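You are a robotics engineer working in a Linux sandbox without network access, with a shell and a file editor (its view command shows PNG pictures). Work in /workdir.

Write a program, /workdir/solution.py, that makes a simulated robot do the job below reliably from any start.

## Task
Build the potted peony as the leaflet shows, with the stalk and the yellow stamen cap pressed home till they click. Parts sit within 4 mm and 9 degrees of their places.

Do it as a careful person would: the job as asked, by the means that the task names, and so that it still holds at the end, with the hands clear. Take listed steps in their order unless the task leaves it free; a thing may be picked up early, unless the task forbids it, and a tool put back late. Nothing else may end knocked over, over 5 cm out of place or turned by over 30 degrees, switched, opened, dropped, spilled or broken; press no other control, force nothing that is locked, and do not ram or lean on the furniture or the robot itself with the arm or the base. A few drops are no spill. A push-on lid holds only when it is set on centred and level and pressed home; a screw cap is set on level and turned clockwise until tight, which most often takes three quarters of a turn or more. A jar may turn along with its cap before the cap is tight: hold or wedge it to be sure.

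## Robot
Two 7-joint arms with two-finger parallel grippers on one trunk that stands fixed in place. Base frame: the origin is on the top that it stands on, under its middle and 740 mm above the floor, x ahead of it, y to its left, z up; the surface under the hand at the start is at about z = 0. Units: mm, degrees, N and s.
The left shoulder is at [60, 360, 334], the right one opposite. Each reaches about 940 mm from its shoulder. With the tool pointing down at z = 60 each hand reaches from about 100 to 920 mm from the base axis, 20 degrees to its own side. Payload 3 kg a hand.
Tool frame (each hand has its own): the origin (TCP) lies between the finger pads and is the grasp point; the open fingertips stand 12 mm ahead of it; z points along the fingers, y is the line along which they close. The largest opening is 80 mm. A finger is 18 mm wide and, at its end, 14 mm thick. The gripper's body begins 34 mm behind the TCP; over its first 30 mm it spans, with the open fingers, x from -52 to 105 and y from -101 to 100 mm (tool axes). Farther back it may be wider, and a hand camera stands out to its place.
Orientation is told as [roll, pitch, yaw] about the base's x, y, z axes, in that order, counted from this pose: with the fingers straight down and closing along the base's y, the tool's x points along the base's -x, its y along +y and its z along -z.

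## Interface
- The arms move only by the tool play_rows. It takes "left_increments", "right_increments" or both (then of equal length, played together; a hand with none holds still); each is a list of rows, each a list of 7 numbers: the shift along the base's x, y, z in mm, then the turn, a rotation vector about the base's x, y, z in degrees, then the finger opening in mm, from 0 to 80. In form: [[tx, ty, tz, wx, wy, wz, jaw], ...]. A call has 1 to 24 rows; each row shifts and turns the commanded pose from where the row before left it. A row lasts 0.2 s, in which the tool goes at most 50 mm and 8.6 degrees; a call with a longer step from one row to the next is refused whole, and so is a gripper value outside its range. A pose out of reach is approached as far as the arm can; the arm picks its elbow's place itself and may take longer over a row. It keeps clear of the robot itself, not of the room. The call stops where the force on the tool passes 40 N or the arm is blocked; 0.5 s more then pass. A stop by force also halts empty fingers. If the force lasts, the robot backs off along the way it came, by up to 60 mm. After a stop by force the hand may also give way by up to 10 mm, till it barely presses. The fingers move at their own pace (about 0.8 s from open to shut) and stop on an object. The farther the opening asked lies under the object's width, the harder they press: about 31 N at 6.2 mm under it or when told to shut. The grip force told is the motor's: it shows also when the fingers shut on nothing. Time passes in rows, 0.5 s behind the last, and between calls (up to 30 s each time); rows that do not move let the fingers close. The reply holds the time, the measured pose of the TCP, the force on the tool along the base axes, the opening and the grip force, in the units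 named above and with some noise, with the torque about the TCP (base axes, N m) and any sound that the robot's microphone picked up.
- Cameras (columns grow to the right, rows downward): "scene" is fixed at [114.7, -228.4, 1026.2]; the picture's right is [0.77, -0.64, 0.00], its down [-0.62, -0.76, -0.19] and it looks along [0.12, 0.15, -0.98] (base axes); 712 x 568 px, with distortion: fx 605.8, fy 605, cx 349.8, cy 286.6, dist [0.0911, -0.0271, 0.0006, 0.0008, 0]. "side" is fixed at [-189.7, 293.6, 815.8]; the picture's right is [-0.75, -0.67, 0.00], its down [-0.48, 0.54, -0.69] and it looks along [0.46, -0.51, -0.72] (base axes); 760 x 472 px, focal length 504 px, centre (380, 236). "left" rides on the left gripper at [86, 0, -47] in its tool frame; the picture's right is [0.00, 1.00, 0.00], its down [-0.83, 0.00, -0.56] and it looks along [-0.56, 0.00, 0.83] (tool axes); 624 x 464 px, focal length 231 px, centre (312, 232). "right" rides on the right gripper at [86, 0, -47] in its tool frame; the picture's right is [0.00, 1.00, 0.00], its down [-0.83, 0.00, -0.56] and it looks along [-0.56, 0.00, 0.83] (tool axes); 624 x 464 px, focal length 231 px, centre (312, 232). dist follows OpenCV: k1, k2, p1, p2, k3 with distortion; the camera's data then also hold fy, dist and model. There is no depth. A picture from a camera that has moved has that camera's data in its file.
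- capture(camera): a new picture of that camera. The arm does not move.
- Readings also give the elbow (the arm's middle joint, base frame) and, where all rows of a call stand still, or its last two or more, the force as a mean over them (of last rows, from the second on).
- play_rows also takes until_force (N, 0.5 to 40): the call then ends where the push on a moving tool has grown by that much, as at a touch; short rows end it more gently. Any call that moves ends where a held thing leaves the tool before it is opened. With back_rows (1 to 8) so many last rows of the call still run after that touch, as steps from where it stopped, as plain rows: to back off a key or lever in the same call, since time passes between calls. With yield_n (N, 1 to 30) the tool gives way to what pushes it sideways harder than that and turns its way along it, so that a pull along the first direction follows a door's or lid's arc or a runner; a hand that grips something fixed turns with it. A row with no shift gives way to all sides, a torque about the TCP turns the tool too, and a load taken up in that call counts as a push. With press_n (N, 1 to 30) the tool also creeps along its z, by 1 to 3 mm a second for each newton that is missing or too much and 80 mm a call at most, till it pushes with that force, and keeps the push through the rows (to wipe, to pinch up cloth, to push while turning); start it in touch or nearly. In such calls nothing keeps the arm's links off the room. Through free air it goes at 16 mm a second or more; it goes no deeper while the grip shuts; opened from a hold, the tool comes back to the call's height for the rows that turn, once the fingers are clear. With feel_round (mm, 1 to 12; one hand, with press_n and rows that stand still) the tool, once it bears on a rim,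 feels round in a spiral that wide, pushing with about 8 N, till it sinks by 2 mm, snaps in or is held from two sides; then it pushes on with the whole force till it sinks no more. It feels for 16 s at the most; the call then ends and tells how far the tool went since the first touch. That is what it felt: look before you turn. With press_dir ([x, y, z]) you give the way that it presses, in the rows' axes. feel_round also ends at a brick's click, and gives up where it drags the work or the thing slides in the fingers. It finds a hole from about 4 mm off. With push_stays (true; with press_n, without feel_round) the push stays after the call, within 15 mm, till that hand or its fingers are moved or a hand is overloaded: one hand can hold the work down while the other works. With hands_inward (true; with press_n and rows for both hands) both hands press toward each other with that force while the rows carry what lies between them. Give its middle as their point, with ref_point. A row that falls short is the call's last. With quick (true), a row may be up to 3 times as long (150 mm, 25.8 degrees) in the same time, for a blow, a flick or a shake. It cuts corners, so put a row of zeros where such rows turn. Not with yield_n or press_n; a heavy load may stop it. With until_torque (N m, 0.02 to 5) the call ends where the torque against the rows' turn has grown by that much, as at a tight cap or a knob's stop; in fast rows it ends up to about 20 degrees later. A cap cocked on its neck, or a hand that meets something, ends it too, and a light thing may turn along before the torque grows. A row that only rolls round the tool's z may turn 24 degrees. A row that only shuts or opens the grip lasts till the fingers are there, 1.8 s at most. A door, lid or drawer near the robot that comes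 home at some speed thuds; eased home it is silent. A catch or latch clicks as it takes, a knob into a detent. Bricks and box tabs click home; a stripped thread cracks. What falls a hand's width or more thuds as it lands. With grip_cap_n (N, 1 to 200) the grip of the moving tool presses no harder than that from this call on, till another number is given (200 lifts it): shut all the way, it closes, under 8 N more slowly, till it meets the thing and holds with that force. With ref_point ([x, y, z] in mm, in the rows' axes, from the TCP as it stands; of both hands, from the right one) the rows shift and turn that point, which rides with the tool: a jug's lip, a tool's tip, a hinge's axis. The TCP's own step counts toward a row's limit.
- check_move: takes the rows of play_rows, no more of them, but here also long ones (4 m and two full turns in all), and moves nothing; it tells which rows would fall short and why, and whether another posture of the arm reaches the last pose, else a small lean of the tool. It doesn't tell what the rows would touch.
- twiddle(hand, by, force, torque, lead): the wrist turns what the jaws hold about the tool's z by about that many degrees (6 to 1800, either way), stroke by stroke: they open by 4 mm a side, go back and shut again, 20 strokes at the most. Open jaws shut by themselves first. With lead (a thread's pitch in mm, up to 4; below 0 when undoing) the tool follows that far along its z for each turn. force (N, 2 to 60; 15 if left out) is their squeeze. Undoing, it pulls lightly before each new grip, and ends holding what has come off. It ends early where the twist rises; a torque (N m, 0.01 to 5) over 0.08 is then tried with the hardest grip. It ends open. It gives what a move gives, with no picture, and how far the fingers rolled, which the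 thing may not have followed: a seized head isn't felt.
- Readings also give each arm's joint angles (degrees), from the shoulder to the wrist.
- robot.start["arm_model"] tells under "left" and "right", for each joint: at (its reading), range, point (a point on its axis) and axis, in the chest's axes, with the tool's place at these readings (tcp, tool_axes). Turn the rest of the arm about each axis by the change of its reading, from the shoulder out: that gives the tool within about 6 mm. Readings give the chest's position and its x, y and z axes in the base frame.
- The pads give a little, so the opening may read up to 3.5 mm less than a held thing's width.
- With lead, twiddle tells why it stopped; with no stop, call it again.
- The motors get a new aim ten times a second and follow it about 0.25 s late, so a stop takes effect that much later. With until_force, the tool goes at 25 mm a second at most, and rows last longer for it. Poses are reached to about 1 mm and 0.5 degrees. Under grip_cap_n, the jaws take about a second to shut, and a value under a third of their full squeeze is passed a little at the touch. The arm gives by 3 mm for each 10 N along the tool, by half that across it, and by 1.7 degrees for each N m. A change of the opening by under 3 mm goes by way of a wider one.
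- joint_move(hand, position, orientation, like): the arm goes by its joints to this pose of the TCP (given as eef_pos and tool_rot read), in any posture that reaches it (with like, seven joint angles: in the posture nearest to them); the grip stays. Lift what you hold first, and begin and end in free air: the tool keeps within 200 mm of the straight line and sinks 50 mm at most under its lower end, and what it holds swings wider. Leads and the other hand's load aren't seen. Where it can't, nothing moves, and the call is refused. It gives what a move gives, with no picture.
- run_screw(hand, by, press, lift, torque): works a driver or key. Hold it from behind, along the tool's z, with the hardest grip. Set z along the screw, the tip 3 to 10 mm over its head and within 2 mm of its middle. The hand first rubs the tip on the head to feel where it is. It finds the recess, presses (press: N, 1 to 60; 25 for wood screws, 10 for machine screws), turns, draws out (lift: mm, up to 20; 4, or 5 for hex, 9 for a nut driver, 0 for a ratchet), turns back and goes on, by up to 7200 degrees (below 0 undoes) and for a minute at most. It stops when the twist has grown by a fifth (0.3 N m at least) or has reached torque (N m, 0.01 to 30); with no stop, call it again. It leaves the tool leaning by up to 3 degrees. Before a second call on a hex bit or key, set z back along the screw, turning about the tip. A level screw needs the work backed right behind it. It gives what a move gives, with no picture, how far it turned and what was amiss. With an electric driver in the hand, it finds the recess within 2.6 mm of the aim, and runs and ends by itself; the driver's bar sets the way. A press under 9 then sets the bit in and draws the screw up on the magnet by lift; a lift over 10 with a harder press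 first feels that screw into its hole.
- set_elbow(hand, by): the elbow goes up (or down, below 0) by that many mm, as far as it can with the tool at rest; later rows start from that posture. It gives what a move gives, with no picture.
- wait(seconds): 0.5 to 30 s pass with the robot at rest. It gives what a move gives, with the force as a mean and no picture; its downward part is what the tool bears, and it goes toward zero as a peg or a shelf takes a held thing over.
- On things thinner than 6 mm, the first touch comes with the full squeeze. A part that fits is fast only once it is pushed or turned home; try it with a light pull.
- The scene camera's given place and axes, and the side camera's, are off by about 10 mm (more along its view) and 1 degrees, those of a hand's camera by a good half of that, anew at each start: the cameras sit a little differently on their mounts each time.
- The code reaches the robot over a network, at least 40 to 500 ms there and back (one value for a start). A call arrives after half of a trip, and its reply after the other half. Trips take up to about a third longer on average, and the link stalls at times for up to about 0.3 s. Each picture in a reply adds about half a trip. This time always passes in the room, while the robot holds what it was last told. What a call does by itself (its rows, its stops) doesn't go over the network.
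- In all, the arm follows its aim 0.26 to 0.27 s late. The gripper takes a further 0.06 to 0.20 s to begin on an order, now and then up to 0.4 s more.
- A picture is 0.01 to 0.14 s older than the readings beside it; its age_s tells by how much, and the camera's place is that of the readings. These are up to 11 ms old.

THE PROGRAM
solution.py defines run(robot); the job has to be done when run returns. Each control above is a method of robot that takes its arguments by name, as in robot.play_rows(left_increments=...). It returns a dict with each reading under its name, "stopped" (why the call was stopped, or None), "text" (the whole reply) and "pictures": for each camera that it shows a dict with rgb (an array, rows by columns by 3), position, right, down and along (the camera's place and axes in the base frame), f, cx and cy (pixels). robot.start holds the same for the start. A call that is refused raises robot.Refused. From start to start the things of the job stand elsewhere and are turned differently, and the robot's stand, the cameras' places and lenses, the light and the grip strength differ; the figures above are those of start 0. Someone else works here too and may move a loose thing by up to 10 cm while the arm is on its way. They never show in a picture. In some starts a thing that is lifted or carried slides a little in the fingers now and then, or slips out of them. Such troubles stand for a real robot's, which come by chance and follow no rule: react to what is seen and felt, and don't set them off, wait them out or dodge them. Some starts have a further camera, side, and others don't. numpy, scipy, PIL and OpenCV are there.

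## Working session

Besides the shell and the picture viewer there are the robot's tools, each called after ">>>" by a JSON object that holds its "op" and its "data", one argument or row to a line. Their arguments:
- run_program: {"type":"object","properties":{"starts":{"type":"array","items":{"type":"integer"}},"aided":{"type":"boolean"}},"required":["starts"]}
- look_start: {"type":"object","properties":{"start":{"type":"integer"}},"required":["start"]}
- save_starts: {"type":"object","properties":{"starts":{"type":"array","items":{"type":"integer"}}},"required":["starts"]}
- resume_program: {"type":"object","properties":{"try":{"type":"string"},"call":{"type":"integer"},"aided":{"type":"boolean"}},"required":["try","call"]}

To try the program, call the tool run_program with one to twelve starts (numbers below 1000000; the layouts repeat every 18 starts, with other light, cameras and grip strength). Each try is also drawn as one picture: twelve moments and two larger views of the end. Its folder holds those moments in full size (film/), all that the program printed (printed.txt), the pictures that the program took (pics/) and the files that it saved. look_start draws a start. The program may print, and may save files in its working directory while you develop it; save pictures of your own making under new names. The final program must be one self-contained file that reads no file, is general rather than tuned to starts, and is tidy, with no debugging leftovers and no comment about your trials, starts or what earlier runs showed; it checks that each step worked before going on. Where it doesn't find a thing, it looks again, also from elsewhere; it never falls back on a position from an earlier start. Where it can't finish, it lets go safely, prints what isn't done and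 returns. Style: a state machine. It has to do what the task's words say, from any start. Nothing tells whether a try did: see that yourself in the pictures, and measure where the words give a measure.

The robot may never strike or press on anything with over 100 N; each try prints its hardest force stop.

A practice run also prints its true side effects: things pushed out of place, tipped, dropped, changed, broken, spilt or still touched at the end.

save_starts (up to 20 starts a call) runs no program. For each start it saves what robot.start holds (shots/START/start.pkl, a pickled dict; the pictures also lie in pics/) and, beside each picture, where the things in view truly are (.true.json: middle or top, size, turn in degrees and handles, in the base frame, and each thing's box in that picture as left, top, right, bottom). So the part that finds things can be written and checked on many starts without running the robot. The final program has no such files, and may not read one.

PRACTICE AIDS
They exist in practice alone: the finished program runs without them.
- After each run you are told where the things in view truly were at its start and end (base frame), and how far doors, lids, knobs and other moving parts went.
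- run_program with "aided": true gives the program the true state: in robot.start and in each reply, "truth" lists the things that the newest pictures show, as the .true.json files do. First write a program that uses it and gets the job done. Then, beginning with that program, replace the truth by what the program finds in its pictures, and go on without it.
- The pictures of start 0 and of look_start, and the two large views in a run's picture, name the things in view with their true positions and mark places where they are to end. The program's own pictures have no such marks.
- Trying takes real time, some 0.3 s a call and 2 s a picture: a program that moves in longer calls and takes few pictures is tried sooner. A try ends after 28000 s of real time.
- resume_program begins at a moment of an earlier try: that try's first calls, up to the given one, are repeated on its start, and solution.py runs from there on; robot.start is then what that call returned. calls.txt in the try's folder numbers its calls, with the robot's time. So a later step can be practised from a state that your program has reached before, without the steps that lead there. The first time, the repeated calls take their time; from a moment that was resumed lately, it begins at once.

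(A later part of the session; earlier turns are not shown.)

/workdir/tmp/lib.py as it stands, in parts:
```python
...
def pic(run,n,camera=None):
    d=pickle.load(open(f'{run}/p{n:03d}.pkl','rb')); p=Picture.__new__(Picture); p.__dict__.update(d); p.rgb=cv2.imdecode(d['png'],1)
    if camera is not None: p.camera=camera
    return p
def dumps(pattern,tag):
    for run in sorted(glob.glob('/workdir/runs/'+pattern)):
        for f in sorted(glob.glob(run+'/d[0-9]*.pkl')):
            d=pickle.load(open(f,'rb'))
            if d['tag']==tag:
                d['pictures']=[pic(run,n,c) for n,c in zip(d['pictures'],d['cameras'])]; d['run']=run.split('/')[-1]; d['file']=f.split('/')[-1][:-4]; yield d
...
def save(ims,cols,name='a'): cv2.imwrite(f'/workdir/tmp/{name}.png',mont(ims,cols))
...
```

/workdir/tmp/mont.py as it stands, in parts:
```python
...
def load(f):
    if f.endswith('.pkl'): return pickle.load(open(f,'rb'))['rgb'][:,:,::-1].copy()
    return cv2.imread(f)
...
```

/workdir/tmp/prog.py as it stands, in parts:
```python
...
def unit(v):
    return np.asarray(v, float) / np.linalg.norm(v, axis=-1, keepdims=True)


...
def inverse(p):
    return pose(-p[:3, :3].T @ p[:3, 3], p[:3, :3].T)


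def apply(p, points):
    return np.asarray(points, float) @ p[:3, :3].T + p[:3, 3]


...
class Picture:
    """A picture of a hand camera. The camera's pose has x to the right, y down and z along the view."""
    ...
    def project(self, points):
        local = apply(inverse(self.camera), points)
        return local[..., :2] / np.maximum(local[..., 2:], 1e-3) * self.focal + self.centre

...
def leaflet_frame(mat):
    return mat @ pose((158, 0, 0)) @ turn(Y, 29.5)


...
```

>>> {"op": "run_program", "data": {
  "starts": [66,72,55,56,60,61,64,65,70,87]
}}

```text
start 66: the simulator could not run this start; take another

start 72: the program ran to its end; ended at 1241 s after 683 calls; force stops 0; side effects: none; picture: runs/040_start72/film.png
truly, at the start (base frame, mm): weighted pot middle [264.0, -161.0, 41.0], turned 142.0 degrees; large leaf spray middle [381.0, 130.0, 18.0], turned -90.0 degrees; stem sleeve middle [365.0, -173.0, 21.0], turned -142.0 degrees; small leaf spray middle [242.0, 156.0, 18.0], turned -91.0 degrees; stem sleeve middle [157.0, 55.0, 6.0], turned -86.0 degrees; calyx middle [252.0, 51.0, 15.0], turned 56.0 degrees; large petal ring middle [296.0, -317.0, 24.0], turned -4.0 degrees; medium petal ring middle [112.0, -34.0, 16.0], turned 174.0 degrees; small petal ring middle [81.0, -156.0, 14.0], turned 63.0 degrees; flower stalk middle [429.0, -299.0, 113.0], turned -90.0 degrees; stamen cap middle [159.0, 138.0, 8.0], turned -90.0 degrees; leaflet middle [575.0, -50.0, 133.0], turned -90.0 degrees; teal t-shirt middle [443.0, -522.0, 26.0]; shirt basket middle [445.0, -530.0, 30.0], turned -90.0 degrees; peony board middle [315.0, -50.0, 18.0], turned -90.0 degrees
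truly, at the end (base frame, mm): weighted pot middle [265.0, -161.0, 41.0], turned 141.0 degrees; large leaf spray middle [278.0, -152.0, 110.0], turned 31.0 degrees; stem sleeve middle [265.0, -161.0, 128.0], turned -135.0 degrees; small leaf spray middle [275.0, -167.0, 150.0], turned -31.0 degrees; stem sleeve middle [265.0, -160.0, 169.0], turned -125.0 degrees; calyx middle [262.0, -159.0, 189.0], turned 134.0 degrees; large petal ring middle [265.0, -161.0, 212.0], turned -21.0 degrees; medium petal ring middle [265.0, -162.0, 228.0], turned 95.0 degrees; small petal ring middle [265.0, -161.0, 241.0], turned 78.0 degrees; flower stalk middle [265.0, -161.0, 149.0], turned -60.0 degrees; stamen cap middle [265.0, -161.0, 255.0], turned 104.0 degrees; folded teal t-shirt middle [400.0, 365.0, 31.0], turned -89.0 degrees; folded teal t-shirt middle [410.0, 370.0, 10.0], turned -91.0 degrees; teal t-shirt middle [443.0, -522.0, 26.0]; shirt basket middle [445.0, -530.0, 30.0], turned -90.0 degrees
The peony is built.

start 55: the program ran to its end; ended at 1197 s after 704 calls; force stops 0; side effects: none; picture: runs/040_start55/film.png
truly, at the start (base frame, mm): weighted pot middle [254.0, 36.0, 41.0], turned -171.0 degrees; large leaf spray middle [381.0, 230.0, 18.0], turned -90.0 degrees; stem sleeve middle [218.0, -42.0, 21.0], turned 80.0 degrees; small leaf spray middle [165.0, 265.0, 18.0], turned -173.0 degrees; stem sleeve middle [272.0, 313.0, 21.0], turned 41.0 degrees; calyx middle [158.0, 148.0, 9.0], turned 170.0 degrees; large petal ring middle [385.0, -90.0, 24.0], turned -90.0 degrees; medium petal ring middle [210.0, -182.0, 24.0], turned -162.0 degrees; small petal ring middle [96.0, 10.0, 14.0], turned 5.0 degrees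; flower stalk middle [429.0, -199.0, 113.0], turned -90.0 degrees; stamen cap middle [338.0, 51.0, 18.0], turned 17.0 degrees; leaflet middle [575.0, 50.0, 133.0], turned -90.0 degrees; folded teal t-shirt middle [400.0, 465.0, 31.0], turned -89.0 degrees; folded teal t-shirt middle [410.0, 469.0, 10.0], turned -91.0 degrees; peony board middle [315.0, 50.0, 18.0], turned -90.0 degrees
truly, at the end (base frame, mm): weighted pot middle [254.0, 36.0, 41.0], turned -171.0 degrees; large leaf spray middle [253.0, 20.0, 110.0], turned -93.0 degrees; stem sleeve middle [254.0, 35.0, 169.0], turned 124.0 degrees; small leaf spray middle [264.0, 30.0, 150.0], turned -33.0 degrees; stem sleeve middle [254.0, 36.0, 128.0], turned -71.0 degrees; calyx middle [252.0, 33.0, 189.0], turned -126.0 degrees; large petal ring middle [254.0, 36.0, 212.0], turned -30.0 degrees; medium petal ring middle [254.0, 34.0, 228.0], turned 99.0 degrees; small petal ring middle [254.0, 35.0, 241.0], turned 67.0 degrees; flower stalk middle [254.0, 36.0, 149.0], turned -30.0 degrees; stamen cap middle [254.0, 36.0, 255.0], turned 75.0 degrees; teal t-shirt middle [443.0, -422.0, 26.0]; folded teal t-shirt middle [400.0, 465.0, 31.0], turned -89.0 degrees; shirt basket middle [445.0, -430.0, 30.0], turned -90.0 degrees; folded teal t-shirt middle [410.0, 469.0, 10.0], turned -91.0 degrees
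The peony is built.

start 56: the program ran to its end; ended at 1128 s after 707 calls; force stops 0; side effects: none; picture: runs/040_start56/film.png
truly, at the start (base frame, mm): weighted pot middle [345.0, 0.0, 41.0], turned -90.0 degrees; large leaf spray middle [431.0, 180.0, 18.0], turned -90.0 degrees; stem sleeve middle [333.0, -109.0, 21.0], turned 6.0 degrees; small leaf spray middle [287.0, 134.0, 18.0], turned 159.0 degrees; stem sleeve middle [135.0, 129.0, 13.0], turned 2.0 degrees; calyx middle [459.0, 57.0, 15.0], turned 58.0 degrees; large petal ring middle [435.0, -140.0, 24.0], turned -90.0 degrees; medium petal ring middle [204.0, -270.0, 18.0], turned -49.0 degrees; small petal ring middle [152.0, -104.0, 14.0], turned 88.0 degrees; flower stalk middle [482.0, -251.0, 113.0], turned -90.0 degrees; stamen cap middle [195.0, 137.0, 10.0], turned -98.0 degrees; leaflet middle [625.0, 0.0, 133.0], turned -90.0 degrees; folded teal t-shirt middle [450.0, 415.0, 31.0], turned -89.0 degrees; folded teal t-shirt middle [460.0, 420.0, 10.0], turned -91.0 degrees; peony board middle [365.0, 0.0, 18.0], turned -90.0 degrees; teal t-shirt middle [493.0, -472.0, 26.0]
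truly, at the end (base frame, mm): weighted pot middle [345.0, 0.0, 41.0], turned -90.0 degrees; large leaf spray middle [345.0, -15.0, 110.0], turned -89.0 degrees; stem sleeve middle [344.0, 0.0, 128.0], turned 158.0 degrees; small leaf spray middle [337.0, -9.0, 150.0], turned -135.0 degrees; stem sleeve middle [345.0, 0.0, 169.0], turned 29.0 degrees; calyx middle [347.0, -2.0, 189.0], turned -62.0 degrees; large petal ring middle [346.0, 0.0, 212.0], turned -43.0 degrees; medium petal ring middle [345.0, 1.0, 228.0], turned -94.0 degrees; small petal ring middle [345.0, -1.0, 241.0], turned 15.0 degrees; flower stalk middle [345.0, 0.0, 149.0], turned -45.0 degrees; stamen cap middle [345.0, 0.0, 255.0], turned 172.0 degrees; folded teal t-shirt middle [450.0, 415.0, 31.0], turned -89.0 degrees; teal t-shirt middle [493.0, -472.0, 26.0]; folded teal t-shirt middle [460.0, 420.0, 10.0], turned -91.0 degrees; shirt basket middle [495.0, -480.0, 30.0], turned -90.0 degrees
medium petal ring: it has swung in the fingers
The peony is built.

start 60: the program ran to its end; ended at 1284 s after 682 calls; force stops 0; side effects: none; picture: runs/040_start60/film.png
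truly, at the start (base frame, mm): weighted pot middle [448.0, 93.0, 41.0], turned -151.0 degrees; large leaf spray middle [430.0, 280.0, 18.0], turned -90.0 degrees; stem sleeve middle [443.0, 184.0, 21.0], turned 179.0 degrees; small leaf spray middle [290.0, 337.0, 18.0], turned 6.0 degrees; stem sleeve middle [168.0, 74.0, 13.0], turned -18.0 degrees; calyx middle [172.0, 242.0, 7.0], turned -93.0 degrees; large petal ring middle [435.0, -40.0, 24.0], turned -90.0 degrees; medium petal ring middle [170.0, -210.0, 16.0], turned -171.0 degrees; small petal ring middle [248.0, 84.0, 22.0], turned 179.0 degrees; flower stalk middle [482.0, -151.0, 113.0], turned -90.0 degrees; stamen cap middle [601.0, -142.0, 10.0], turned -62.0 degrees; leaflet middle [625.0, 100.0, 133.0], turned -90.0 degrees; teal t-shirt middle [493.0, -372.0, 26.0]; shirt basket middle [495.0, -380.0, 30.0], turned -90.0 degrees; folded teal t-shirt middle [450.0, 515.0, 31.0], turned -89.0 degrees; folded teal t-shirt middle [460.0, 520.0, 10.0], turned -91.0 degrees
truly, at the end (base frame, mm): weighted pot middle [448.0, 93.0, 41.0], turned -151.0 degrees; large leaf spray middle [457.0, 80.0, 110.0], turned -58.0 degrees; stem sleeve middle [448.0, 92.0, 128.0], turned 8.0 degrees; small leaf spray middle [437.0, 99.0, 150.0], turned 148.0 degrees; stem sleeve middle [447.0, 93.0, 169.0], turned -115.0 degrees; calyx middle [450.0, 94.0, 189.0], turned 38.0 degrees; large petal ring middle [448.0, 93.0, 212.0], turned 8.0 degrees; medium petal ring middle [448.0, 92.0, 228.0], turned 88.0 degrees; small petal ring middle [448.0, 94.0, 241.0], turned -121.0 degrees; flower stalk middle [448.0, 93.0, 149.0], turned -60.0 degrees; stamen cap middle [448.0, 93.0, 255.0], turned -109.0 degrees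; teal t-shirt middle [493.0, -372.0, 26.0]; shirt basket middle [495.0, -380.0, 30.0], turned -90.0 degrees; folded teal t-shirt middle [450.0, 515.0, 31.0], turned -89.0 degrees; folded teal t-shirt middle [460.0, 520.0, 10.0], turned -91.0 degrees
medium petal ring: it is not where it was seen
medium petal ring: the hand has no room to thread it
The peony is built.

start 61: the program ran to its end; ended at 1241 s after 629 calls; force stops 0; side effects: none; picture: runs/040_start61/film.png
truly, at the start (base frame, mm): weighted pot middle [213.0, -67.0, 40.0], turned -167.0 degrees; large leaf spray middle [431.0, 180.0, 18.0], turned -90.0 degrees; stem sleeve middle [287.0, 100.0, 21.0], turned 21.0 degrees; small leaf spray middle [258.0, 280.0, 12.0], turned -94.0 degrees; stem sleeve middle [191.0, 110.0, 13.0], turned 54.0 degrees; calyx middle [434.0, 2.0, 15.0], turned 94.0 degrees; large petal ring middle [435.0, -140.0, 24.0], turned -90.0 degrees; medium petal ring middle [272.0, -275.0, 24.0], turned -34.0 degrees; small petal ring middle [149.0, 180.0, 14.0], turned 148.0 degrees; flower stalk middle [481.0, -251.0, 113.0], turned -90.0 degrees; stamen cap middle [306.0, -146.0, 18.0], turned 43.0 degrees; leaflet middle [625.0, 0.0, 133.0], turned -90.0 degrees; peony board middle [365.0, 0.0, 18.0], turned -90.0 degrees; teal t-shirt middle [493.0, -472.0, 26.0]; folded teal t-shirt middle [450.0, 415.0, 31.0], turned -89.0 degrees; shirt basket middle [495.0, -480.0, 30.0], turned -90.0 degrees
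truly, at the end (base frame, mm): weighted pot middle [246.0, -69.0, 41.0], turned -169.0 degrees; large leaf spray middle [260.0, -65.0, 110.0], turned 15.0 degrees; stem sleeve middle [246.0, -69.0, 128.0], turned -68.0 degrees; small leaf spray middle [256.0, -77.0, 150.0], turned -45.0 degrees; stem sleeve middle [246.0, -70.0, 169.0], turned 159.0 degrees; calyx middle [244.0, -68.0, 189.0], turned 132.0 degrees; large petal ring middle [247.0, -70.0, 212.0], turned -1.0 degrees; medium petal ring middle [246.0, -69.0, 228.0], turned -97.0 degrees; small petal ring middle [246.0, -70.0, 241.0], turned 73.0 degrees; flower stalk middle [246.0, -69.0, 149.0], turned -45.0 degrees; stamen cap middle [246.0, -69.0, 255.0], turned 59.0 degrees; folded teal t-shirt middle [450.0, 415.0, 31.0], turned -89.0 degrees; teal t-shirt middle [493.0, -472.0, 26.0]; folded teal t-shirt middle [460.0, 420.0, 10.0], turned -91.0 degrees; shirt basket middle [495.0, -480.0, 30.0], turned -90.0 degrees
medium petal ring: the hand has no room to thread it
The peony is built.

start 64: the program ran to its end; ended at 1018 s after 621 calls; force stops 0; side effects: none; picture: runs/040_start64/film.png
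truly, at the start (base frame, mm): weighted pot middle [196.0, 7.0, 38.0], turned 5.0 degrees; large leaf spray middle [446.0, 142.0, 18.0], turned -179.0 degrees; stem sleeve middle [312.0, 293.0, 6.0], turned -179.0 degrees; small leaf spray middle [217.0, 177.0, 18.0], turned -138.0 degrees; stem sleeve middle [469.0, -18.0, 21.0], turned -13.0 degrees; calyx middle [154.0, -141.0, 7.0], turned 128.0 degrees; large petal ring middle [430.0, -159.0, 24.0], turned 85.0 degrees; medium petal ring middle [249.0, -319.0, 16.0], turned 64.0 degrees; small petal ring middle [319.0, -141.0, 22.0], turned 36.0 degrees; flower stalk middle [479.0, -249.0, 113.0], turned -90.0 degrees; stamen cap middle [312.0, 18.0, 18.0], turned 38.0 degrees; leaflet middle [625.0, 0.0, 133.0], turned -90.0 degrees; folded teal t-shirt middle [450.0, 415.0, 31.0], turned -89.0 degrees; folded teal t-shirt middle [460.0, 419.0, 10.0], turned -91.0 degrees; teal t-shirt middle [493.0, -472.0, 26.0]; peony board middle [365.0, 0.0, 18.0], turned -90.0 degrees
truly, at the end (base frame, mm): weighted pot middle [177.0, 8.0, 33.0], turned 6.0 degrees; large leaf spray middle [184.0, 21.0, 102.0], turned 61.0 degrees; stem sleeve middle [177.0, 8.0, 120.0], turned -37.0 degrees; small leaf spray middle [189.0, 9.0, 142.0], turned 2.0 degrees; stem sleeve middle [177.0, 8.0, 161.0], turned -65.0 degrees; calyx middle [178.0, 5.0, 181.0], turned -60.0 degrees; large petal ring middle [178.0, 7.0, 204.0], turned -37.0 degrees; medium petal ring middle [177.0, 8.0, 220.0], turned 8.0 degrees; small petal ring middle [178.0, 7.0, 233.0], turned 83.0 degrees; flower stalk middle [177.0, 8.0, 141.0], turned -30.0 degrees; stamen cap middle [177.0, 8.0, 247.0], turned 102.0 degrees; folded teal t-shirt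 middle [450.0, 415.0, 31.0], turned -89.0 degrees; teal t-shirt middle [493.0, -472.0, 26.0]; folded teal t-shirt middle [460.0, 419.0, 10.0], turned -91.0 degrees; shirt basket middle [495.0, -480.0, 30.0], turned -90.0 degrees
medium petal ring: it has swung in the fingers
The peony is built.

start 65: the program ran to its end; ended at 1000 s after 635 calls; force stops 0; side effects: none; picture: runs/040_start65/film.png
truly, at the start (base frame, mm): weighted pot middle [329.0, -6.0, 41.0], turned -135.0 degrees; large leaf spray middle [431.0, 180.0, 18.0], turned -90.0 degrees; stem sleeve middle [287.0, 110.0, 21.0], turned 35.0 degrees; small leaf spray middle [255.0, 244.0, 18.0], turned 62.0 degrees; stem sleeve middle [353.0, -117.0, 21.0], turned 109.0 degrees; calyx middle [209.0, -73.0, 8.0], turned 107.0 degrees; large petal ring middle [461.0, -144.0, 24.0], turned -90.0 degrees; medium petal ring middle [231.0, -200.0, 24.0], turned -3.0 degrees; small petal ring middle [162.0, 8.0, 14.0], turned 20.0 degrees; flower stalk middle [479.0, -249.0, 113.0], turned -90.0 degrees; stamen cap middle [374.0, -201.0, 18.0], turned 138.0 degrees; leaflet middle [625.0, 0.0, 133.0], turned -90.0 degrees; teal t-shirt middle [493.0, -472.0, 26.0]; shirt basket middle [495.0, -480.0, 30.0], turned -90.0 degrees; peony board middle [365.0, 0.0, 18.0], turned -90.0 degrees
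truly, at the end (base frame, mm): weighted pot middle [329.0, -6.0, 41.0], turned -135.0 degrees; large leaf spray middle [334.0, -20.0, 110.0], turned -73.0 degrees; stem sleeve middle [330.0, -6.0, 169.0], turned 20.0 degrees; small leaf spray middle [325.0, 5.0, 150.0], turned 106.0 degrees; stem sleeve middle [330.0, -6.0, 128.0], turned -40.0 degrees; calyx middle [327.0, -5.0, 189.0], turned 167.0 degrees; large petal ring middle [329.0, -6.0, 212.0], turned -76.0 degrees; medium petal ring middle [329.0, -5.0, 228.0], turned -121.0 degrees; small petal ring middle [329.0, -6.0, 241.0], turned -26.0 degrees; flower stalk middle [329.0, -6.0, 149.0], turned -45.0 degrees; stamen cap middle [329.0, -6.0, 255.0], turned -136.0 degrees; folded teal t-shirt middle [450.0, 415.0, 31.0], turned -89.0 degrees; teal t-shirt middle [493.0, -472.0, 26.0]; folded teal t-shirt middle [460.0, 420.0, 10.0], turned -91.0 degrees; shirt basket middle [495.0, -480.0, 30.0], turned -90.0 degrees
calyx: the right hand fell short
medium petal ring: the hand has no room to thread it
stamen cap: it is not where it was seen
The peony is built.

start 70: the program ran to its end; ended at 1105 s after 690 calls; force stops 0; side effects: none; picture: runs/040_start70/film.png
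truly, at the start (base frame, mm): weighted pot middle [377.0, -3.0, 41.0], turned -106.0 degrees; large leaf spray middle [381.0, 180.0, 18.0], turned -90.0 degrees; stem sleeve middle [83.0, 214.0, 13.0], turned 157.0 degrees; small leaf spray middle [249.0, 188.0, 18.0], turned 85.0 degrees; stem sleeve middle [292.0, 71.0, 21.0], turned 121.0 degrees; calyx middle [87.0, 48.0, 7.0], turned -1.0 degrees; large petal ring middle [397.0, -128.0, 24.0], turned -179.0 degrees; medium petal ring middle [246.0, -135.0, 24.0], turned -146.0 degrees; small petal ring middle [193.0, 3.0, 22.0], turned -63.0 degrees; flower stalk middle [432.0, -251.0, 113.0], turned -90.0 degrees; stamen cap middle [412.0, -218.0, 18.0], turned 171.0 degrees; leaflet middle [575.0, 0.0, 133.0], turned -90.0 degrees; folded teal t-shirt middle [400.0, 415.0, 31.0], turned -89.0 degrees; folded teal t-shirt middle [410.0, 419.0, 10.0], turned -91.0 degrees; teal t-shirt middle [443.0, -472.0, 26.0]; shirt basket middle [445.0, -480.0, 30.0], turned -90.0 degrees
truly, at the end (base frame, mm): weighted pot middle [377.0, -3.0, 41.0], turned -106.0 degrees; large leaf spray middle [389.0, 6.0, 110.0], turned 34.0 degrees; stem sleeve middle [377.0, -3.0, 169.0], turned -67.0 degrees; small leaf spray middle [386.0, -10.0, 150.0], turned -41.0 degrees; stem sleeve middle [377.0, -3.0, 128.0], turned 45.0 degrees; calyx middle [379.0, -3.0, 189.0], turned 3.0 degrees; large petal ring middle [376.0, -3.0, 212.0], turned 166.0 degrees; medium petal ring middle [378.0, -3.0, 228.0], turned 155.0 degrees; small petal ring middle [376.0, -3.0, 241.0], turned -18.0 degrees; flower stalk middle [377.0, -3.0, 149.0], turned -45.0 degrees; stamen cap middle [377.0, -3.0, 255.0], turned -25.0 degrees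; folded teal t-shirt middle [400.0, 415.0, 31.0], turned -89.0 degrees; teal t-shirt middle [443.0, -472.0, 26.0]; folded teal t-shirt middle [410.0, 419.0, 10.0], turned -91.0 degrees; shirt basket middle [445.0, -480.0, 30.0], turned -90.0 degrees
large leaf spray: it has moved
large leaf spray: it is not where it was seen
small leaf spray: it has swung in the fingers
The peony is built.

start 87: the program ran to its end; ended at 953 s after 603 calls; force stops 0; side effects: none; picture: runs/040_start87/film.png
truly, at the start (base frame, mm): weighted pot middle [297.0, -67.0, 41.0], turned -173.0 degrees; large leaf spray middle [431.0, 180.0, 18.0], turned -90.0 degrees; stem sleeve middle [408.0, 99.0, 21.0], turned -78.0 degrees; small leaf spray middle [248.0, 279.0, 13.0], turned -104.0 degrees; stem sleeve middle [443.0, 275.0, 21.0], turned 169.0 degrees; calyx middle [279.0, 139.0, 15.0], turned 32.0 degrees; large petal ring middle [435.0, -140.0, 24.0], turned -90.0 degrees; medium petal ring middle [274.0, -194.0, 24.0], turned 97.0 degrees; small petal ring middle [232.0, -325.0, 14.0], turned 98.0 degrees; flower stalk middle [481.0, -251.0, 113.0], turned -90.0 degrees; stamen cap middle [201.0, -41.0, 8.0], turned -70.0 degrees; leaflet middle [625.0, 0.0, 133.0], turned -90.0 degrees; folded teal t-shirt middle [450.0, 415.0, 31.0], turned -89.0 degrees; folded teal t-shirt middle [460.0, 419.0, 10.0], turned -91.0 degrees; teal t-shirt middle [493.0, -472.0, 26.0]; shirt basket middle [495.0, -480.0, 30.0], turned -90.0 degrees
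truly, at the end (base frame, mm): weighted pot middle [297.0, -67.0, 41.0], turned -173.0 degrees; large leaf spray middle [286.0, -57.0, 110.0], turned 136.0 degrees; stem sleeve middle [297.0, -68.0, 128.0], turned 130.0 degrees; small leaf spray middle [299.0, -55.0, 150.0], turned 74.0 degrees; stem sleeve middle [296.0, -67.0, 169.0], turned -174.0 degrees; calyx middle [296.0, -66.0, 189.0], turned 117.0 degrees; large petal ring middle [298.0, -68.0, 212.0], turned -42.0 degrees; medium petal ring middle [297.0, -68.0, 228.0], turned 54.0 degrees; small petal ring middle [297.0, -68.0, 241.0], turned -22.0 degrees; flower stalk middle [297.0, -67.0, 149.0], turned -60.0 degrees; stamen cap middle [297.0, -67.0, 255.0], turned -162.0 degrees; folded teal t-shirt middle [450.0, 415.0, 31.0], turned -89.0 degrees; teal t-shirt middle [493.0, -472.0, 26.0]; folded teal t-shirt middle [460.0, 419.0, 10.0], turned -91.0 degrees; shirt basket middle [495.0, -480.0, 30.0], turned -90.0 degrees
The peony is built.
```

```bash
cd /workdir; ls tmp/*.png | head -40; ls runs/040_start60; ls runs/040_start60/pics | wc -l; ls runs/040_start60/pics | head -40 | tr '\n' ' '
```

```text
tmp/a.png
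tmp/b.png
tmp/c.png
tmp/ov0.png
tmp/ov1.png
tmp/ov2.png
calls.txt
film
film.png
pics
printed.txt
solution.py
228
000_left.json 000_left.png 000_right.json 000_right.png 000_scene.json 000_scene.png 000_side.json 000_side.png 003_left.json 003_left.png 008_right.json 008_right.png 013_left.json 013_left.png 017_left.json 017_left.png 021_left.json 021_left.png 024_left.json 024_left.png 028_left.json 028_left.png 032_left.json 032_left.png 036_left.json 036_left.png 039_left.json 039_left.png 044_right.json 044_right.png 048_right.json 048_right.png 051_right.json 051_right.png 055_right.json 055_right.png 059_right.json 059_right.png 063_right.json 063_right.png 
```

View /workdir/runs/040_start60/film.png

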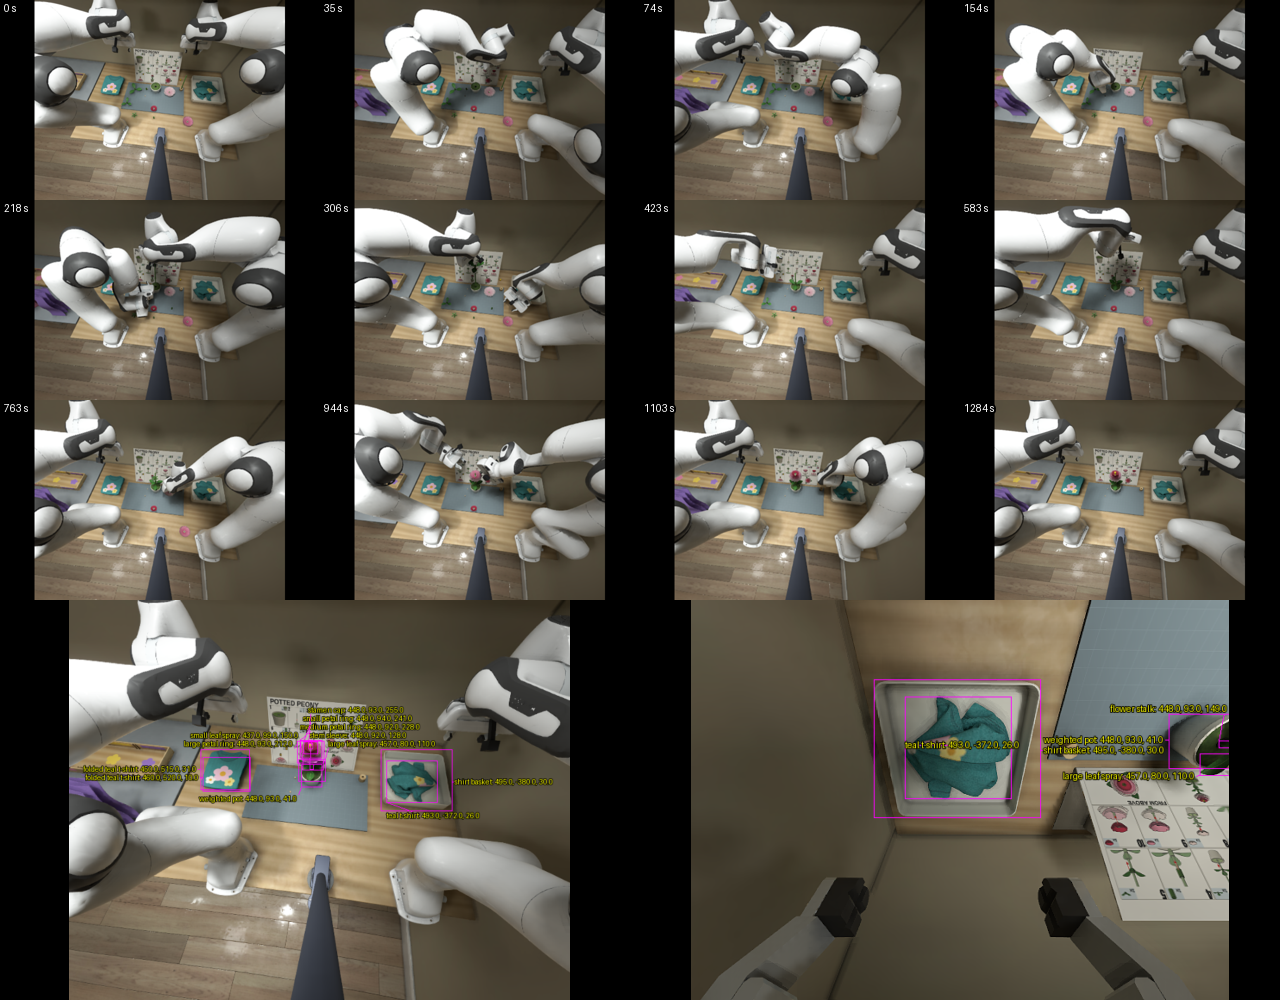

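```bash
cd /workdir && cat > tmp/t_leaf.py <<'E'
exec(open('/workdir/tmp/lib.py').read())
dbg=lambda *a:None
# best-resolution rectification of the leaflet from all calibrated pictures of a few runs
cands=[]
for pat in ('028_*','023_*','030_*'):
  for d in dumps(pat,'survey'):
    F=leaflet_frame(d['mat']); run='/workdir/runs/'+d['run']
    for f in sorted(glob.glob(run+'/p[0-9]*.pkl'))[18:]:
        dd=pickle.load(open(f,'rb')); p=Picture.__new__(Picture); p.__dict__.update(dd)
        for tag,c in (('above',(0,-130,45)),('all',(0,0,150))):
            X=apply(F,c); q=apply(inverse(p.camera),X)
            if q[2]<30: continue
            uv=q[:2]/q[2]*p.focal+[312,232]
            if 60<uv[0]<564 and 60<uv[1]<280:
                cands.append((tag,abs(unit(p.camera[:3,3]-X)@F[:3,0])**.5/q[2],f,F))
ims=[]
for tag,(y0,y1,z0,z1,s) in (('above',(0,-214,0,130,3)),('all',(214,-214,0,313,1.5))):
  for _,sc,f,F in sorted([c for c in cands if c[0]==tag],key=lambda c:-c[1])[:4 if tag=='above' else 2]:
    p=pic(f.rsplit('/',1)[0],int(f[-7:-4]))
    ys,zs=np.arange(y0,y1,-1/s),np.arange(z1,z0,-1/s)
    G=apply(F,np.stack(np.broadcast_arrays(0.,ys[None],zs[:,None]),-1))
    uv=p.project(G).astype(np.float32)
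    im=cv2.remap(p.rgb[:,:,::-1],uv[...,0],uv[...,1],cv2.INTER_CUBIC)
    ims.append(cv2.copyMakeBorder(im,0,470-im.shape[0],0,642-im.shape[1],cv2.BORDER_CONSTANT)); print(tag,sc,f)
save(ims,2)
E
OMP_NUM_THREADS=1 python3 tmp/t_leaf.py
```

```text
above 0.006540601922067792 /workdir/runs/023_start53/p063.pkl
above 0.006527399136061853 /workdir/runs/028_start69/p068.pkl
above 0.006449482823741071 /workdir/runs/023_start52/p089.pkl
above 0.005747332395868835 /workdir/runs/023_start52/p067.pkl
all 0.005289367786935164 /workdir/runs/023_start49/p040.pkl
all 0.00496331199037118 /workdir/runs/023_start42/p123.pkl
```

View /workdir/tmp/a.png

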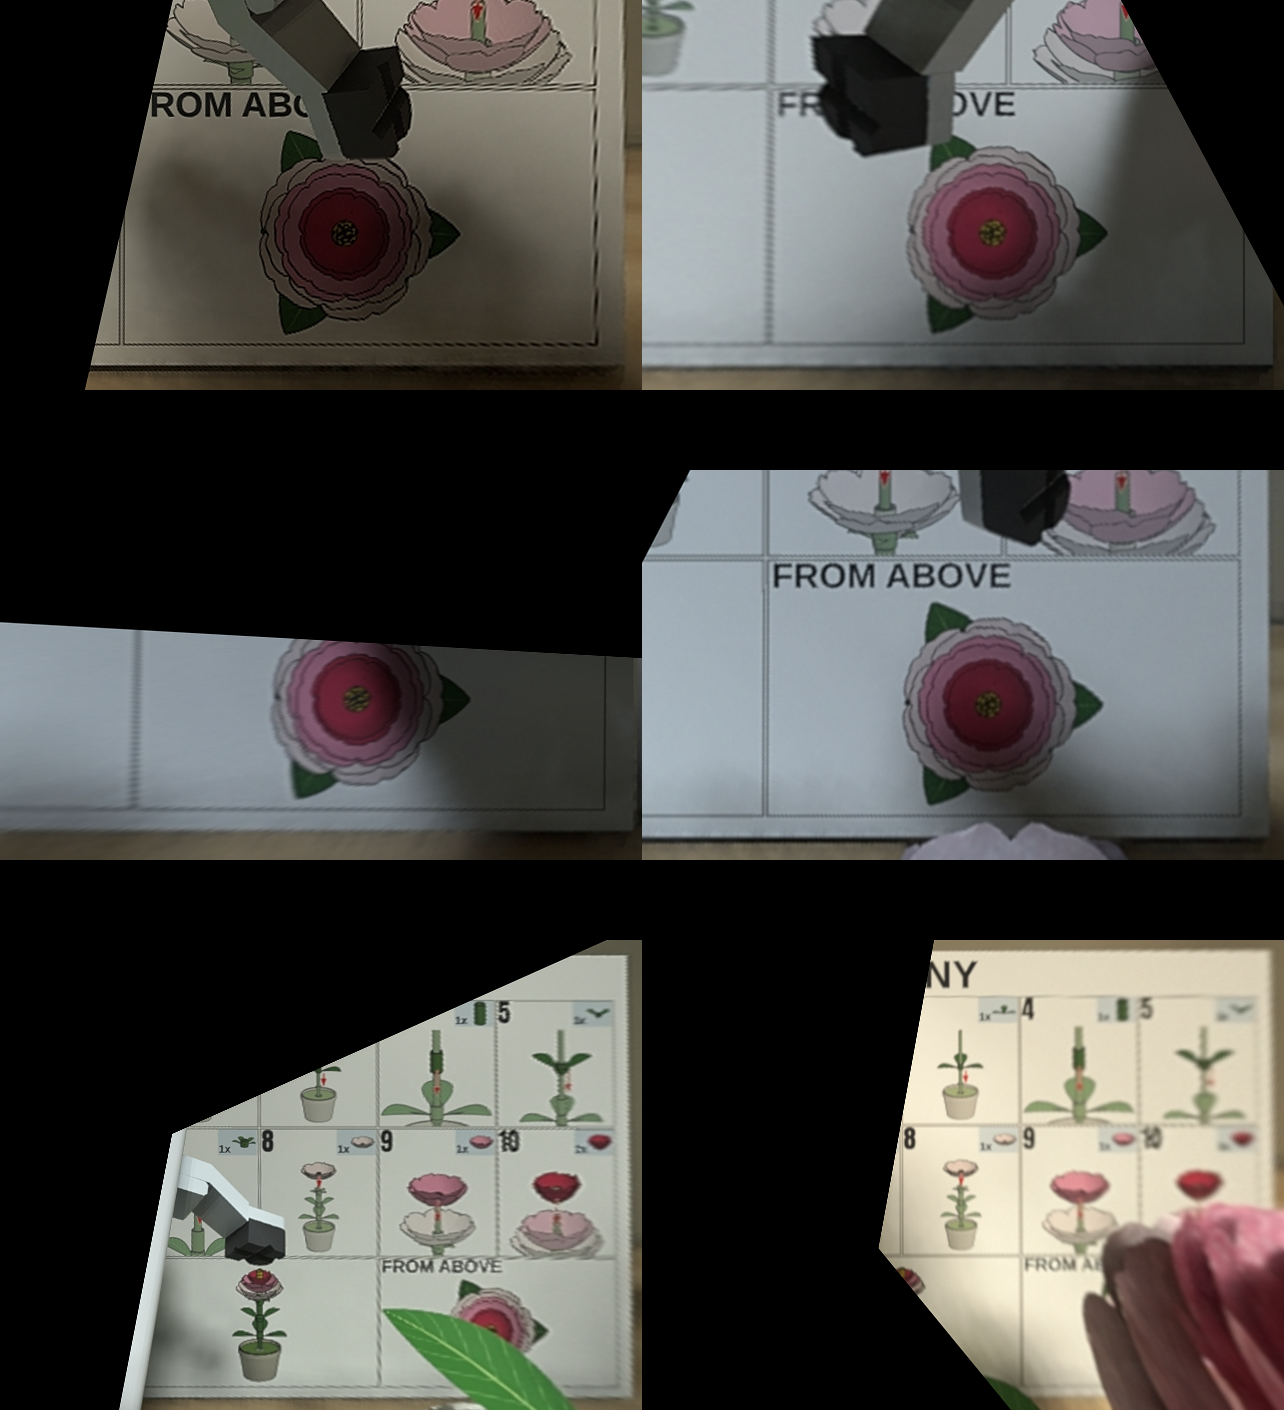

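```bash
cd /workdir && tail -3 runs/030_start54/printed.txt | cut -c1-200; grep -c "truly" runs/030_start54/printed.txt; python3 - <<'E'
import glob,re
for f in sorted(glob.glob('/workdir/runs/0[23]*/printed.txt')):
    name=None; az={}; dep={}
    for l in open(f):
        m=re.search(r'(large leaf spray|small leaf spray|lower sleeve|upper sleeve|calyx|petal ring|stamen cap|stalk)',l)
        if m and ('check' in l or 'thread' in l): name=m.group(1)
        if ' seat ' in l and name: az[name]=float(l.split()[-1])
        if ' threaded ' in l and name: dep[name]=l.split('threaded')[1].split()[0]
    if 'small leaf spray' in az and 'large leaf spray' in az:
        print(f.split('/')[-2],az['large leaf spray'],az['small leaf spray'],'err %.0f'%((az['small leaf spray']-az['large leaf spray'])%120-60),dep.get('small leaf spray'))
E
grep -n "small leaf spray" -A3 runs/023_start47/printed.txt | cut -c1-150 | tail -22
```

```text
[1812.8 c863] finish [] left s154 cpu 355
The peony is built.
[1819.3 c865] cpu 353.38 pictures 134 MB 461
0
021_start36 61.87 1.77 err -0 35
021_start37 75.87 12.16 err -4 35
021_start38 29.09 89.31 err 0 35
021_start39 29.71 89.96 err 0 35
021_start41 33.07 95.39 err 2 35
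021_start43 23.63 83.61 err -0 35
021_start44 30.99 92.46 err 1 35
021_start45 28.92 88.13 err -1 35
021_start51 13.79 73.76 err -0 35
023_start40 72.41 10.23 err -2 35
023_start42 44.84 106.09 err 1 35
023_start46 60.74 1.76 err 1 35
023_start47 74.6 14.86 err 0 35
023_start48 10.15 70.05 err -0 35
023_start49 33.76 96.79 err 3 35
023_start50 77.92 18.24 err 0 35
023_start52 72.88 13.06 err 0 35
023_start53 30.9 91.25 err 0 35
025_start17 28.92 91.33 err 2 35
025_start48 14.72 74.71 err -0 35
025_start7 30.47 89.56 err -1 35
025_start9 93.22 31.1 err -2 35
028_start48 21.55 82.01 err 0 35
028_start54 30.88 89.9 err -1 35
028_start58 44.74 105.25 err 1 35
028_start69 14.56 73.99 err -1 35
030_start48 13.18 42.59 err -31 35
030_start54 16.22 76.01 err -0 35
117:[455.7 c228] pick ['small leaf spray'] left s53 cpu 143
118-[479.3 c232]   still at [0.81] [160] [0. 0. 0.]
119-[481.8 c233]   drift left [  63.   14.  -33.  151. -156.  -19.  -50.] [-9.  3.  8.  0.  5.  4. -6.] [ -5.   4.   2.   1.  12.   3. -14.]
120-[488.4 c238]   shut 24.60 25 [-0.11 -0.18  0.3 ] 0.00
121:[491.2 c240] deliver ['small leaf spray'] left s54 cpu 146
122:[491.2 c240] carry ['small leaf spray'] left s55 cpu 146
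123-[493.5 c242] refused left [  56.   10.  -43.  135. -144.   -9.  -56.] [ 56.  -6. -22. 138. -72.  26. -24.]
124:[502.6 c246] aim ['small leaf spray'] left s56 cpu 147
125-[512.0 c252]   fit [49, 50] [0.97 0.86] [82. 82.] [100.] [329.4  -6.2   8.2] z[-0.001 -0.001  1.   ]
126-[512.0 c252]   fit [49, 50] [0.83 0.67] [72. 72.] [140. 140. 140. 140.] [330.9  -5.3 314.3] z[ 0.029 -0.01   1.   ]
127-[512.0 c252]   eyes [(-77, 119), (-2, 117)]
--
130:[512.0 c252] thread ['small leaf spray'] left s57 cpu 157
131-[532.0 c257]   threaded 35 34.73 [-0.5, 0.0, 0.3] 24.50
132:[532.0 c257] release ['small leaf spray'] left s58 cpu 157
133:[535.9 c260] check ['small leaf spray'] left s59 cpu 157
134-[550.5 c269]   fit [51, 52] [0.67 0.67] [72. 72.] [106.] [328.5  -5.8 141. ] z[0.013 0.007 1.   ]
135-[550.5 c269]   seat [-0.72  0.61 -0.73] 0.84 14.86
136:[550.5 c269] next_part ['small leaf spray'] left s60 cpu 161
137-[550.5 c269] find ['upper sleeve'] left s61 cpu 161
138-[568.8 c278]   fit [53, 54] [1.08 0.67] [104. 104.] [119. 100. 106.  56.] [286.7 109.7   7.9] z[0.012 0.02  1.   ]
139-[568.8 c278] pick ['upper sleeve'] left s62 cpu 168
```

```bash
cd /workdir && grep -n "pick \['small leaf spray" -A45 runs/030_start48/printed.txt | grep -v "drift\|refused" | cut -c1-170 | head -40; head -c 600 runs/040_start60/calls.txt; for s in 56 60 70; do ls runs/040_start$s/pics/*.png | sed 's/.*\///; s/.png//; s/_left/L/; s/_right/R/' | tr '\n' ' '; echo; done
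```

```text
102:[408.6 c206] pick ['small leaf spray'] left s48 cpu 98
103-[425.9 c210]   still at [0.86] [168] [0. 0. 0.]
104-[435.3 c216]   shut 24.30 25 [-0.82  0.06 -0.5 ] 0.00
105-[438.3 c218] deliver ['small leaf spray'] left s49 cpu 99
106-[438.3 c218] carry ['small leaf spray'] left s50 cpu 99
108-[447.2 c223] aim ['small leaf spray'] left s51 cpu 99
109-[456.1 c229]   fit [45, 46] [0.75 0.92] [82. 82.] [88.] [265.1 -96.6   7.4] z[-0. -0.  1.]
110-[456.1 c229]   fit [45, 46] [0.71 0.76] [72. 72.] [153. 153. 153. 153.] [264.2 -96.4 316.1] z[-0.007  0.005  1.   ]
111-[456.1 c229]   eyes [(-59, 160), (20, 160)]
112-[456.1 c229]   in hand [-0.74 -0.31  0.02] tilt 0.49 tcp r,h 30.16 20.08 lean 0.56 was 0.00
113-[456.1 c229]   plant [ 0.06  0.22 -0.3 ] [265.01 -96.7  253.4 ]
114-[456.1 c229] thread ['small leaf spray'] left s52 cpu 107
115-[473.3 c234]   threaded 35 35.48 [0.3, -0.8, -0.2] 24.30
116-[473.3 c234] release ['small leaf spray'] left s53 cpu 107
117-[477.6 c237] check ['small leaf spray'] left s54 cpu 107
118-[496.3 c248]   fit [47, 48] [0.65 0.59] [72. 72.] [121.] [264.7 -97.1 140.8] z[ 0.    -0.001  1.   ]
119-[496.3 c248]   seat [-0.33 -0.45 -0.13] 0.05 42.59
120-[496.3 c248] next_part ['small leaf spray'] left s55 cpu 111
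121-[496.3 c248] find ['upper sleeve'] left s56 cpu 111
122-[520.2 c258]   fit [49, 50] [1.09 1.11] [104. 105.] [166. 133. 131.  85.] [182.3  55.1  -0.1] z[-0.    -0.002  1.   ]
123-[520.2 c258] pick ['upper sleeve'] left s57 cpu 115
124-[532.1 c263]   still at [0.94] [105] [0. 0. 0.]
125-[541.7 c269]   shut 12.40 13.50 [ 0.59 -0.16  0.6 ] 0.00
126-[544.6 c271] deliver ['upper sleeve'] left s58 cpu 116
127-[544.6 c271] carry ['upper sleeve'] left s59 cpu 116
128-[550.5 c274] aim ['upper sleeve'] left s60 cpu 117
129-[561.8 c281]   fit [52, 53] [0.93 0.93] [82. 82.] [104.] [264.9 -96.7   7.3] z[-0. -0.  1.]
130-[561.8 c281]   fit [52, 53] [0.67 0.71] [68. 52.] [47. 41. 44. 43.] [265.  -95.7 315.2] z[-0.001 -0.017  1.   ]
131-[561.8 c281]   eyes [(-79, 162), (-38, 120)]
132-[561.8 c281]   in hand [ 0.49 -0.17 -0.07] tilt 0.07 tcp r,h 0.40 20.53 lean 0.07 was 0.00
133-[561.8 c281]   plant [-0.11 -0.04 -0.13] [264.9  -96.75 253.28]
134-[561.8 c281] thread ['upper sleeve'] left s61 cpu 122
135-[573.2 c286]   threaded 13 14.01 [0.3, -0.2, 0.5] 12.40
136-[573.2 c286] release ['upper sleeve'] left s62 cpu 122
137-[577.5 c289] check ['upper sleeve'] left s63 cpu 122
138-[589.8 c297]   fit [54, 55] [0.73 0.65] [106. 106.] [83.] [264.  -97.1 156.9] z[0.019 0.004 1.   ]
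139-[589.8 c297]   seat [-0.92 -0.35  0.15] 1.08 -0.36
140-[589.8 c297] next_part ['upper sleeve'] left s64 cpu 123
141-[589.8 c297] find ['calyx'] left s65 cpu 123
142-[603.9 c304]   fit [56, 57] [1.   0.86] [80. 80.] [198. 198. 198. 198.] [290.8 137.    7.7] z[ 0.004 -0.005  1.   ]
1 2.2 s joint_move
2 3.3 s play_rows
3 3.7 s capture
4 5.6 s joint_move
5 8.1 s joint_move
6 9.1 s play_rows
7 9.4 s capture
8 12.1 s joint_move
9 14.3 s joint_move
10 15.4 s play_rows
11 15.8 s capture
12 18.1 s joint_move
13 19.2 s play_rows
14 19.5 s capture
15 22.3 s joint_move
16 23.4 s play_rows
17 23.7 s capture
18 26.1 s joint_move
19 27.2 s play_rows
20 27.6 s capture
21 30.3 s joint_move
22 31.4 s play_rows
23 31.7 s capture
24 34.3 s joint_move
25 35.4 s play_rows
26 35.7 s capture
27 39.5 s joint_move
28 40.5 s play_rows
29 40.9 s capture
30 43.9 s joint_move
31 45.0 s play_rows
32000L 000R 000_scene 000_side 006L 009R 014L 018L 021L 025L 028L 032L 036L 039L 046R 049R 053R 056R 060R 063R 067R 070R 077L 080L 087R 092R 099L 104L 110L 137R 140R 145R 158L 166L 183L 187L 192L 196L 200L 216R 222R 239R 245R 251R 256R 261R 277L 281L 294L 300L 304L 308L 313L 329R 332R 346R 350R 357L 363L 368L 387R 390R 403R 407R 412L 416L 423L 438R 443R 455R 459R 463R 467R 471R 485L 489L 503L 507L 512R 516R 521R 541L 545L 554L 564L 567L 581L 584L 591R 598R 604R 621L 626L 642L 647L 653L 658L 667L 685R 689R 703R 707R 722R 726R 741R 745R 758R 762R 
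000L 000R 000_scene 000_side 003L 008R 013L 017L 021L 024L 028L 032L 036L 039L 044R 048R 051R 055R 059R 063R 067R 070R 075L 079L 084L 088L 094L 117R 120R 125R 140L 147L 163L 166L 171L 174L 180L 193R 198R 213R 220R 223R 227R 231R 246L 250L 265L 269L 272L 277L 281L 301R 307R 321R 325R 330L 333L 339L 360R 364R 379R 383R 388L 395L 400L 420R 424R 438R 443R 447R 452R 458R 470L 473L 487L 491L 495R 498R 503R 509R 514R 530L 533L 539L 542L 557L 561L 565L 569L 574L 590R 593R 606R 611R 616L 619L 622L 625L 634R 637R 640R 643R 648R 654R 660R 678R 681R 685R 699L 702L 716L 720L 736L 739L 
000L 000R 000_scene 000_side 004L 008R 014L 017L 021L 024L 028L 031L 035L 038L 046R 049R 053R 056R 060R 064R 067R 071R 075R 080R 087L 092L 097R 100R 105R 119L 125L 141L 146L 152L 156L 162L 165L 169L 173L 176L 179L 182L 189R 192R 195R 198R 204L 207L 212L 229R 232R 248R 253R 260L 264L 270L 291R 294R 309R 314R 323L 328L 334L 350R 354R 365R 370R 384R 390R 396L 399L 404L 418R 422R 438R 443R 451L 454L 459L 476R 479R 493R 496R 499R 504R 508R 527L 531L 546L 550L 557R 563R 570R 585L 589L 604L 608L 612L 621L 628L 648R 655R 670R 674R 679R 683R 687R 702L 707L 721L 725L 742L 745L 
```

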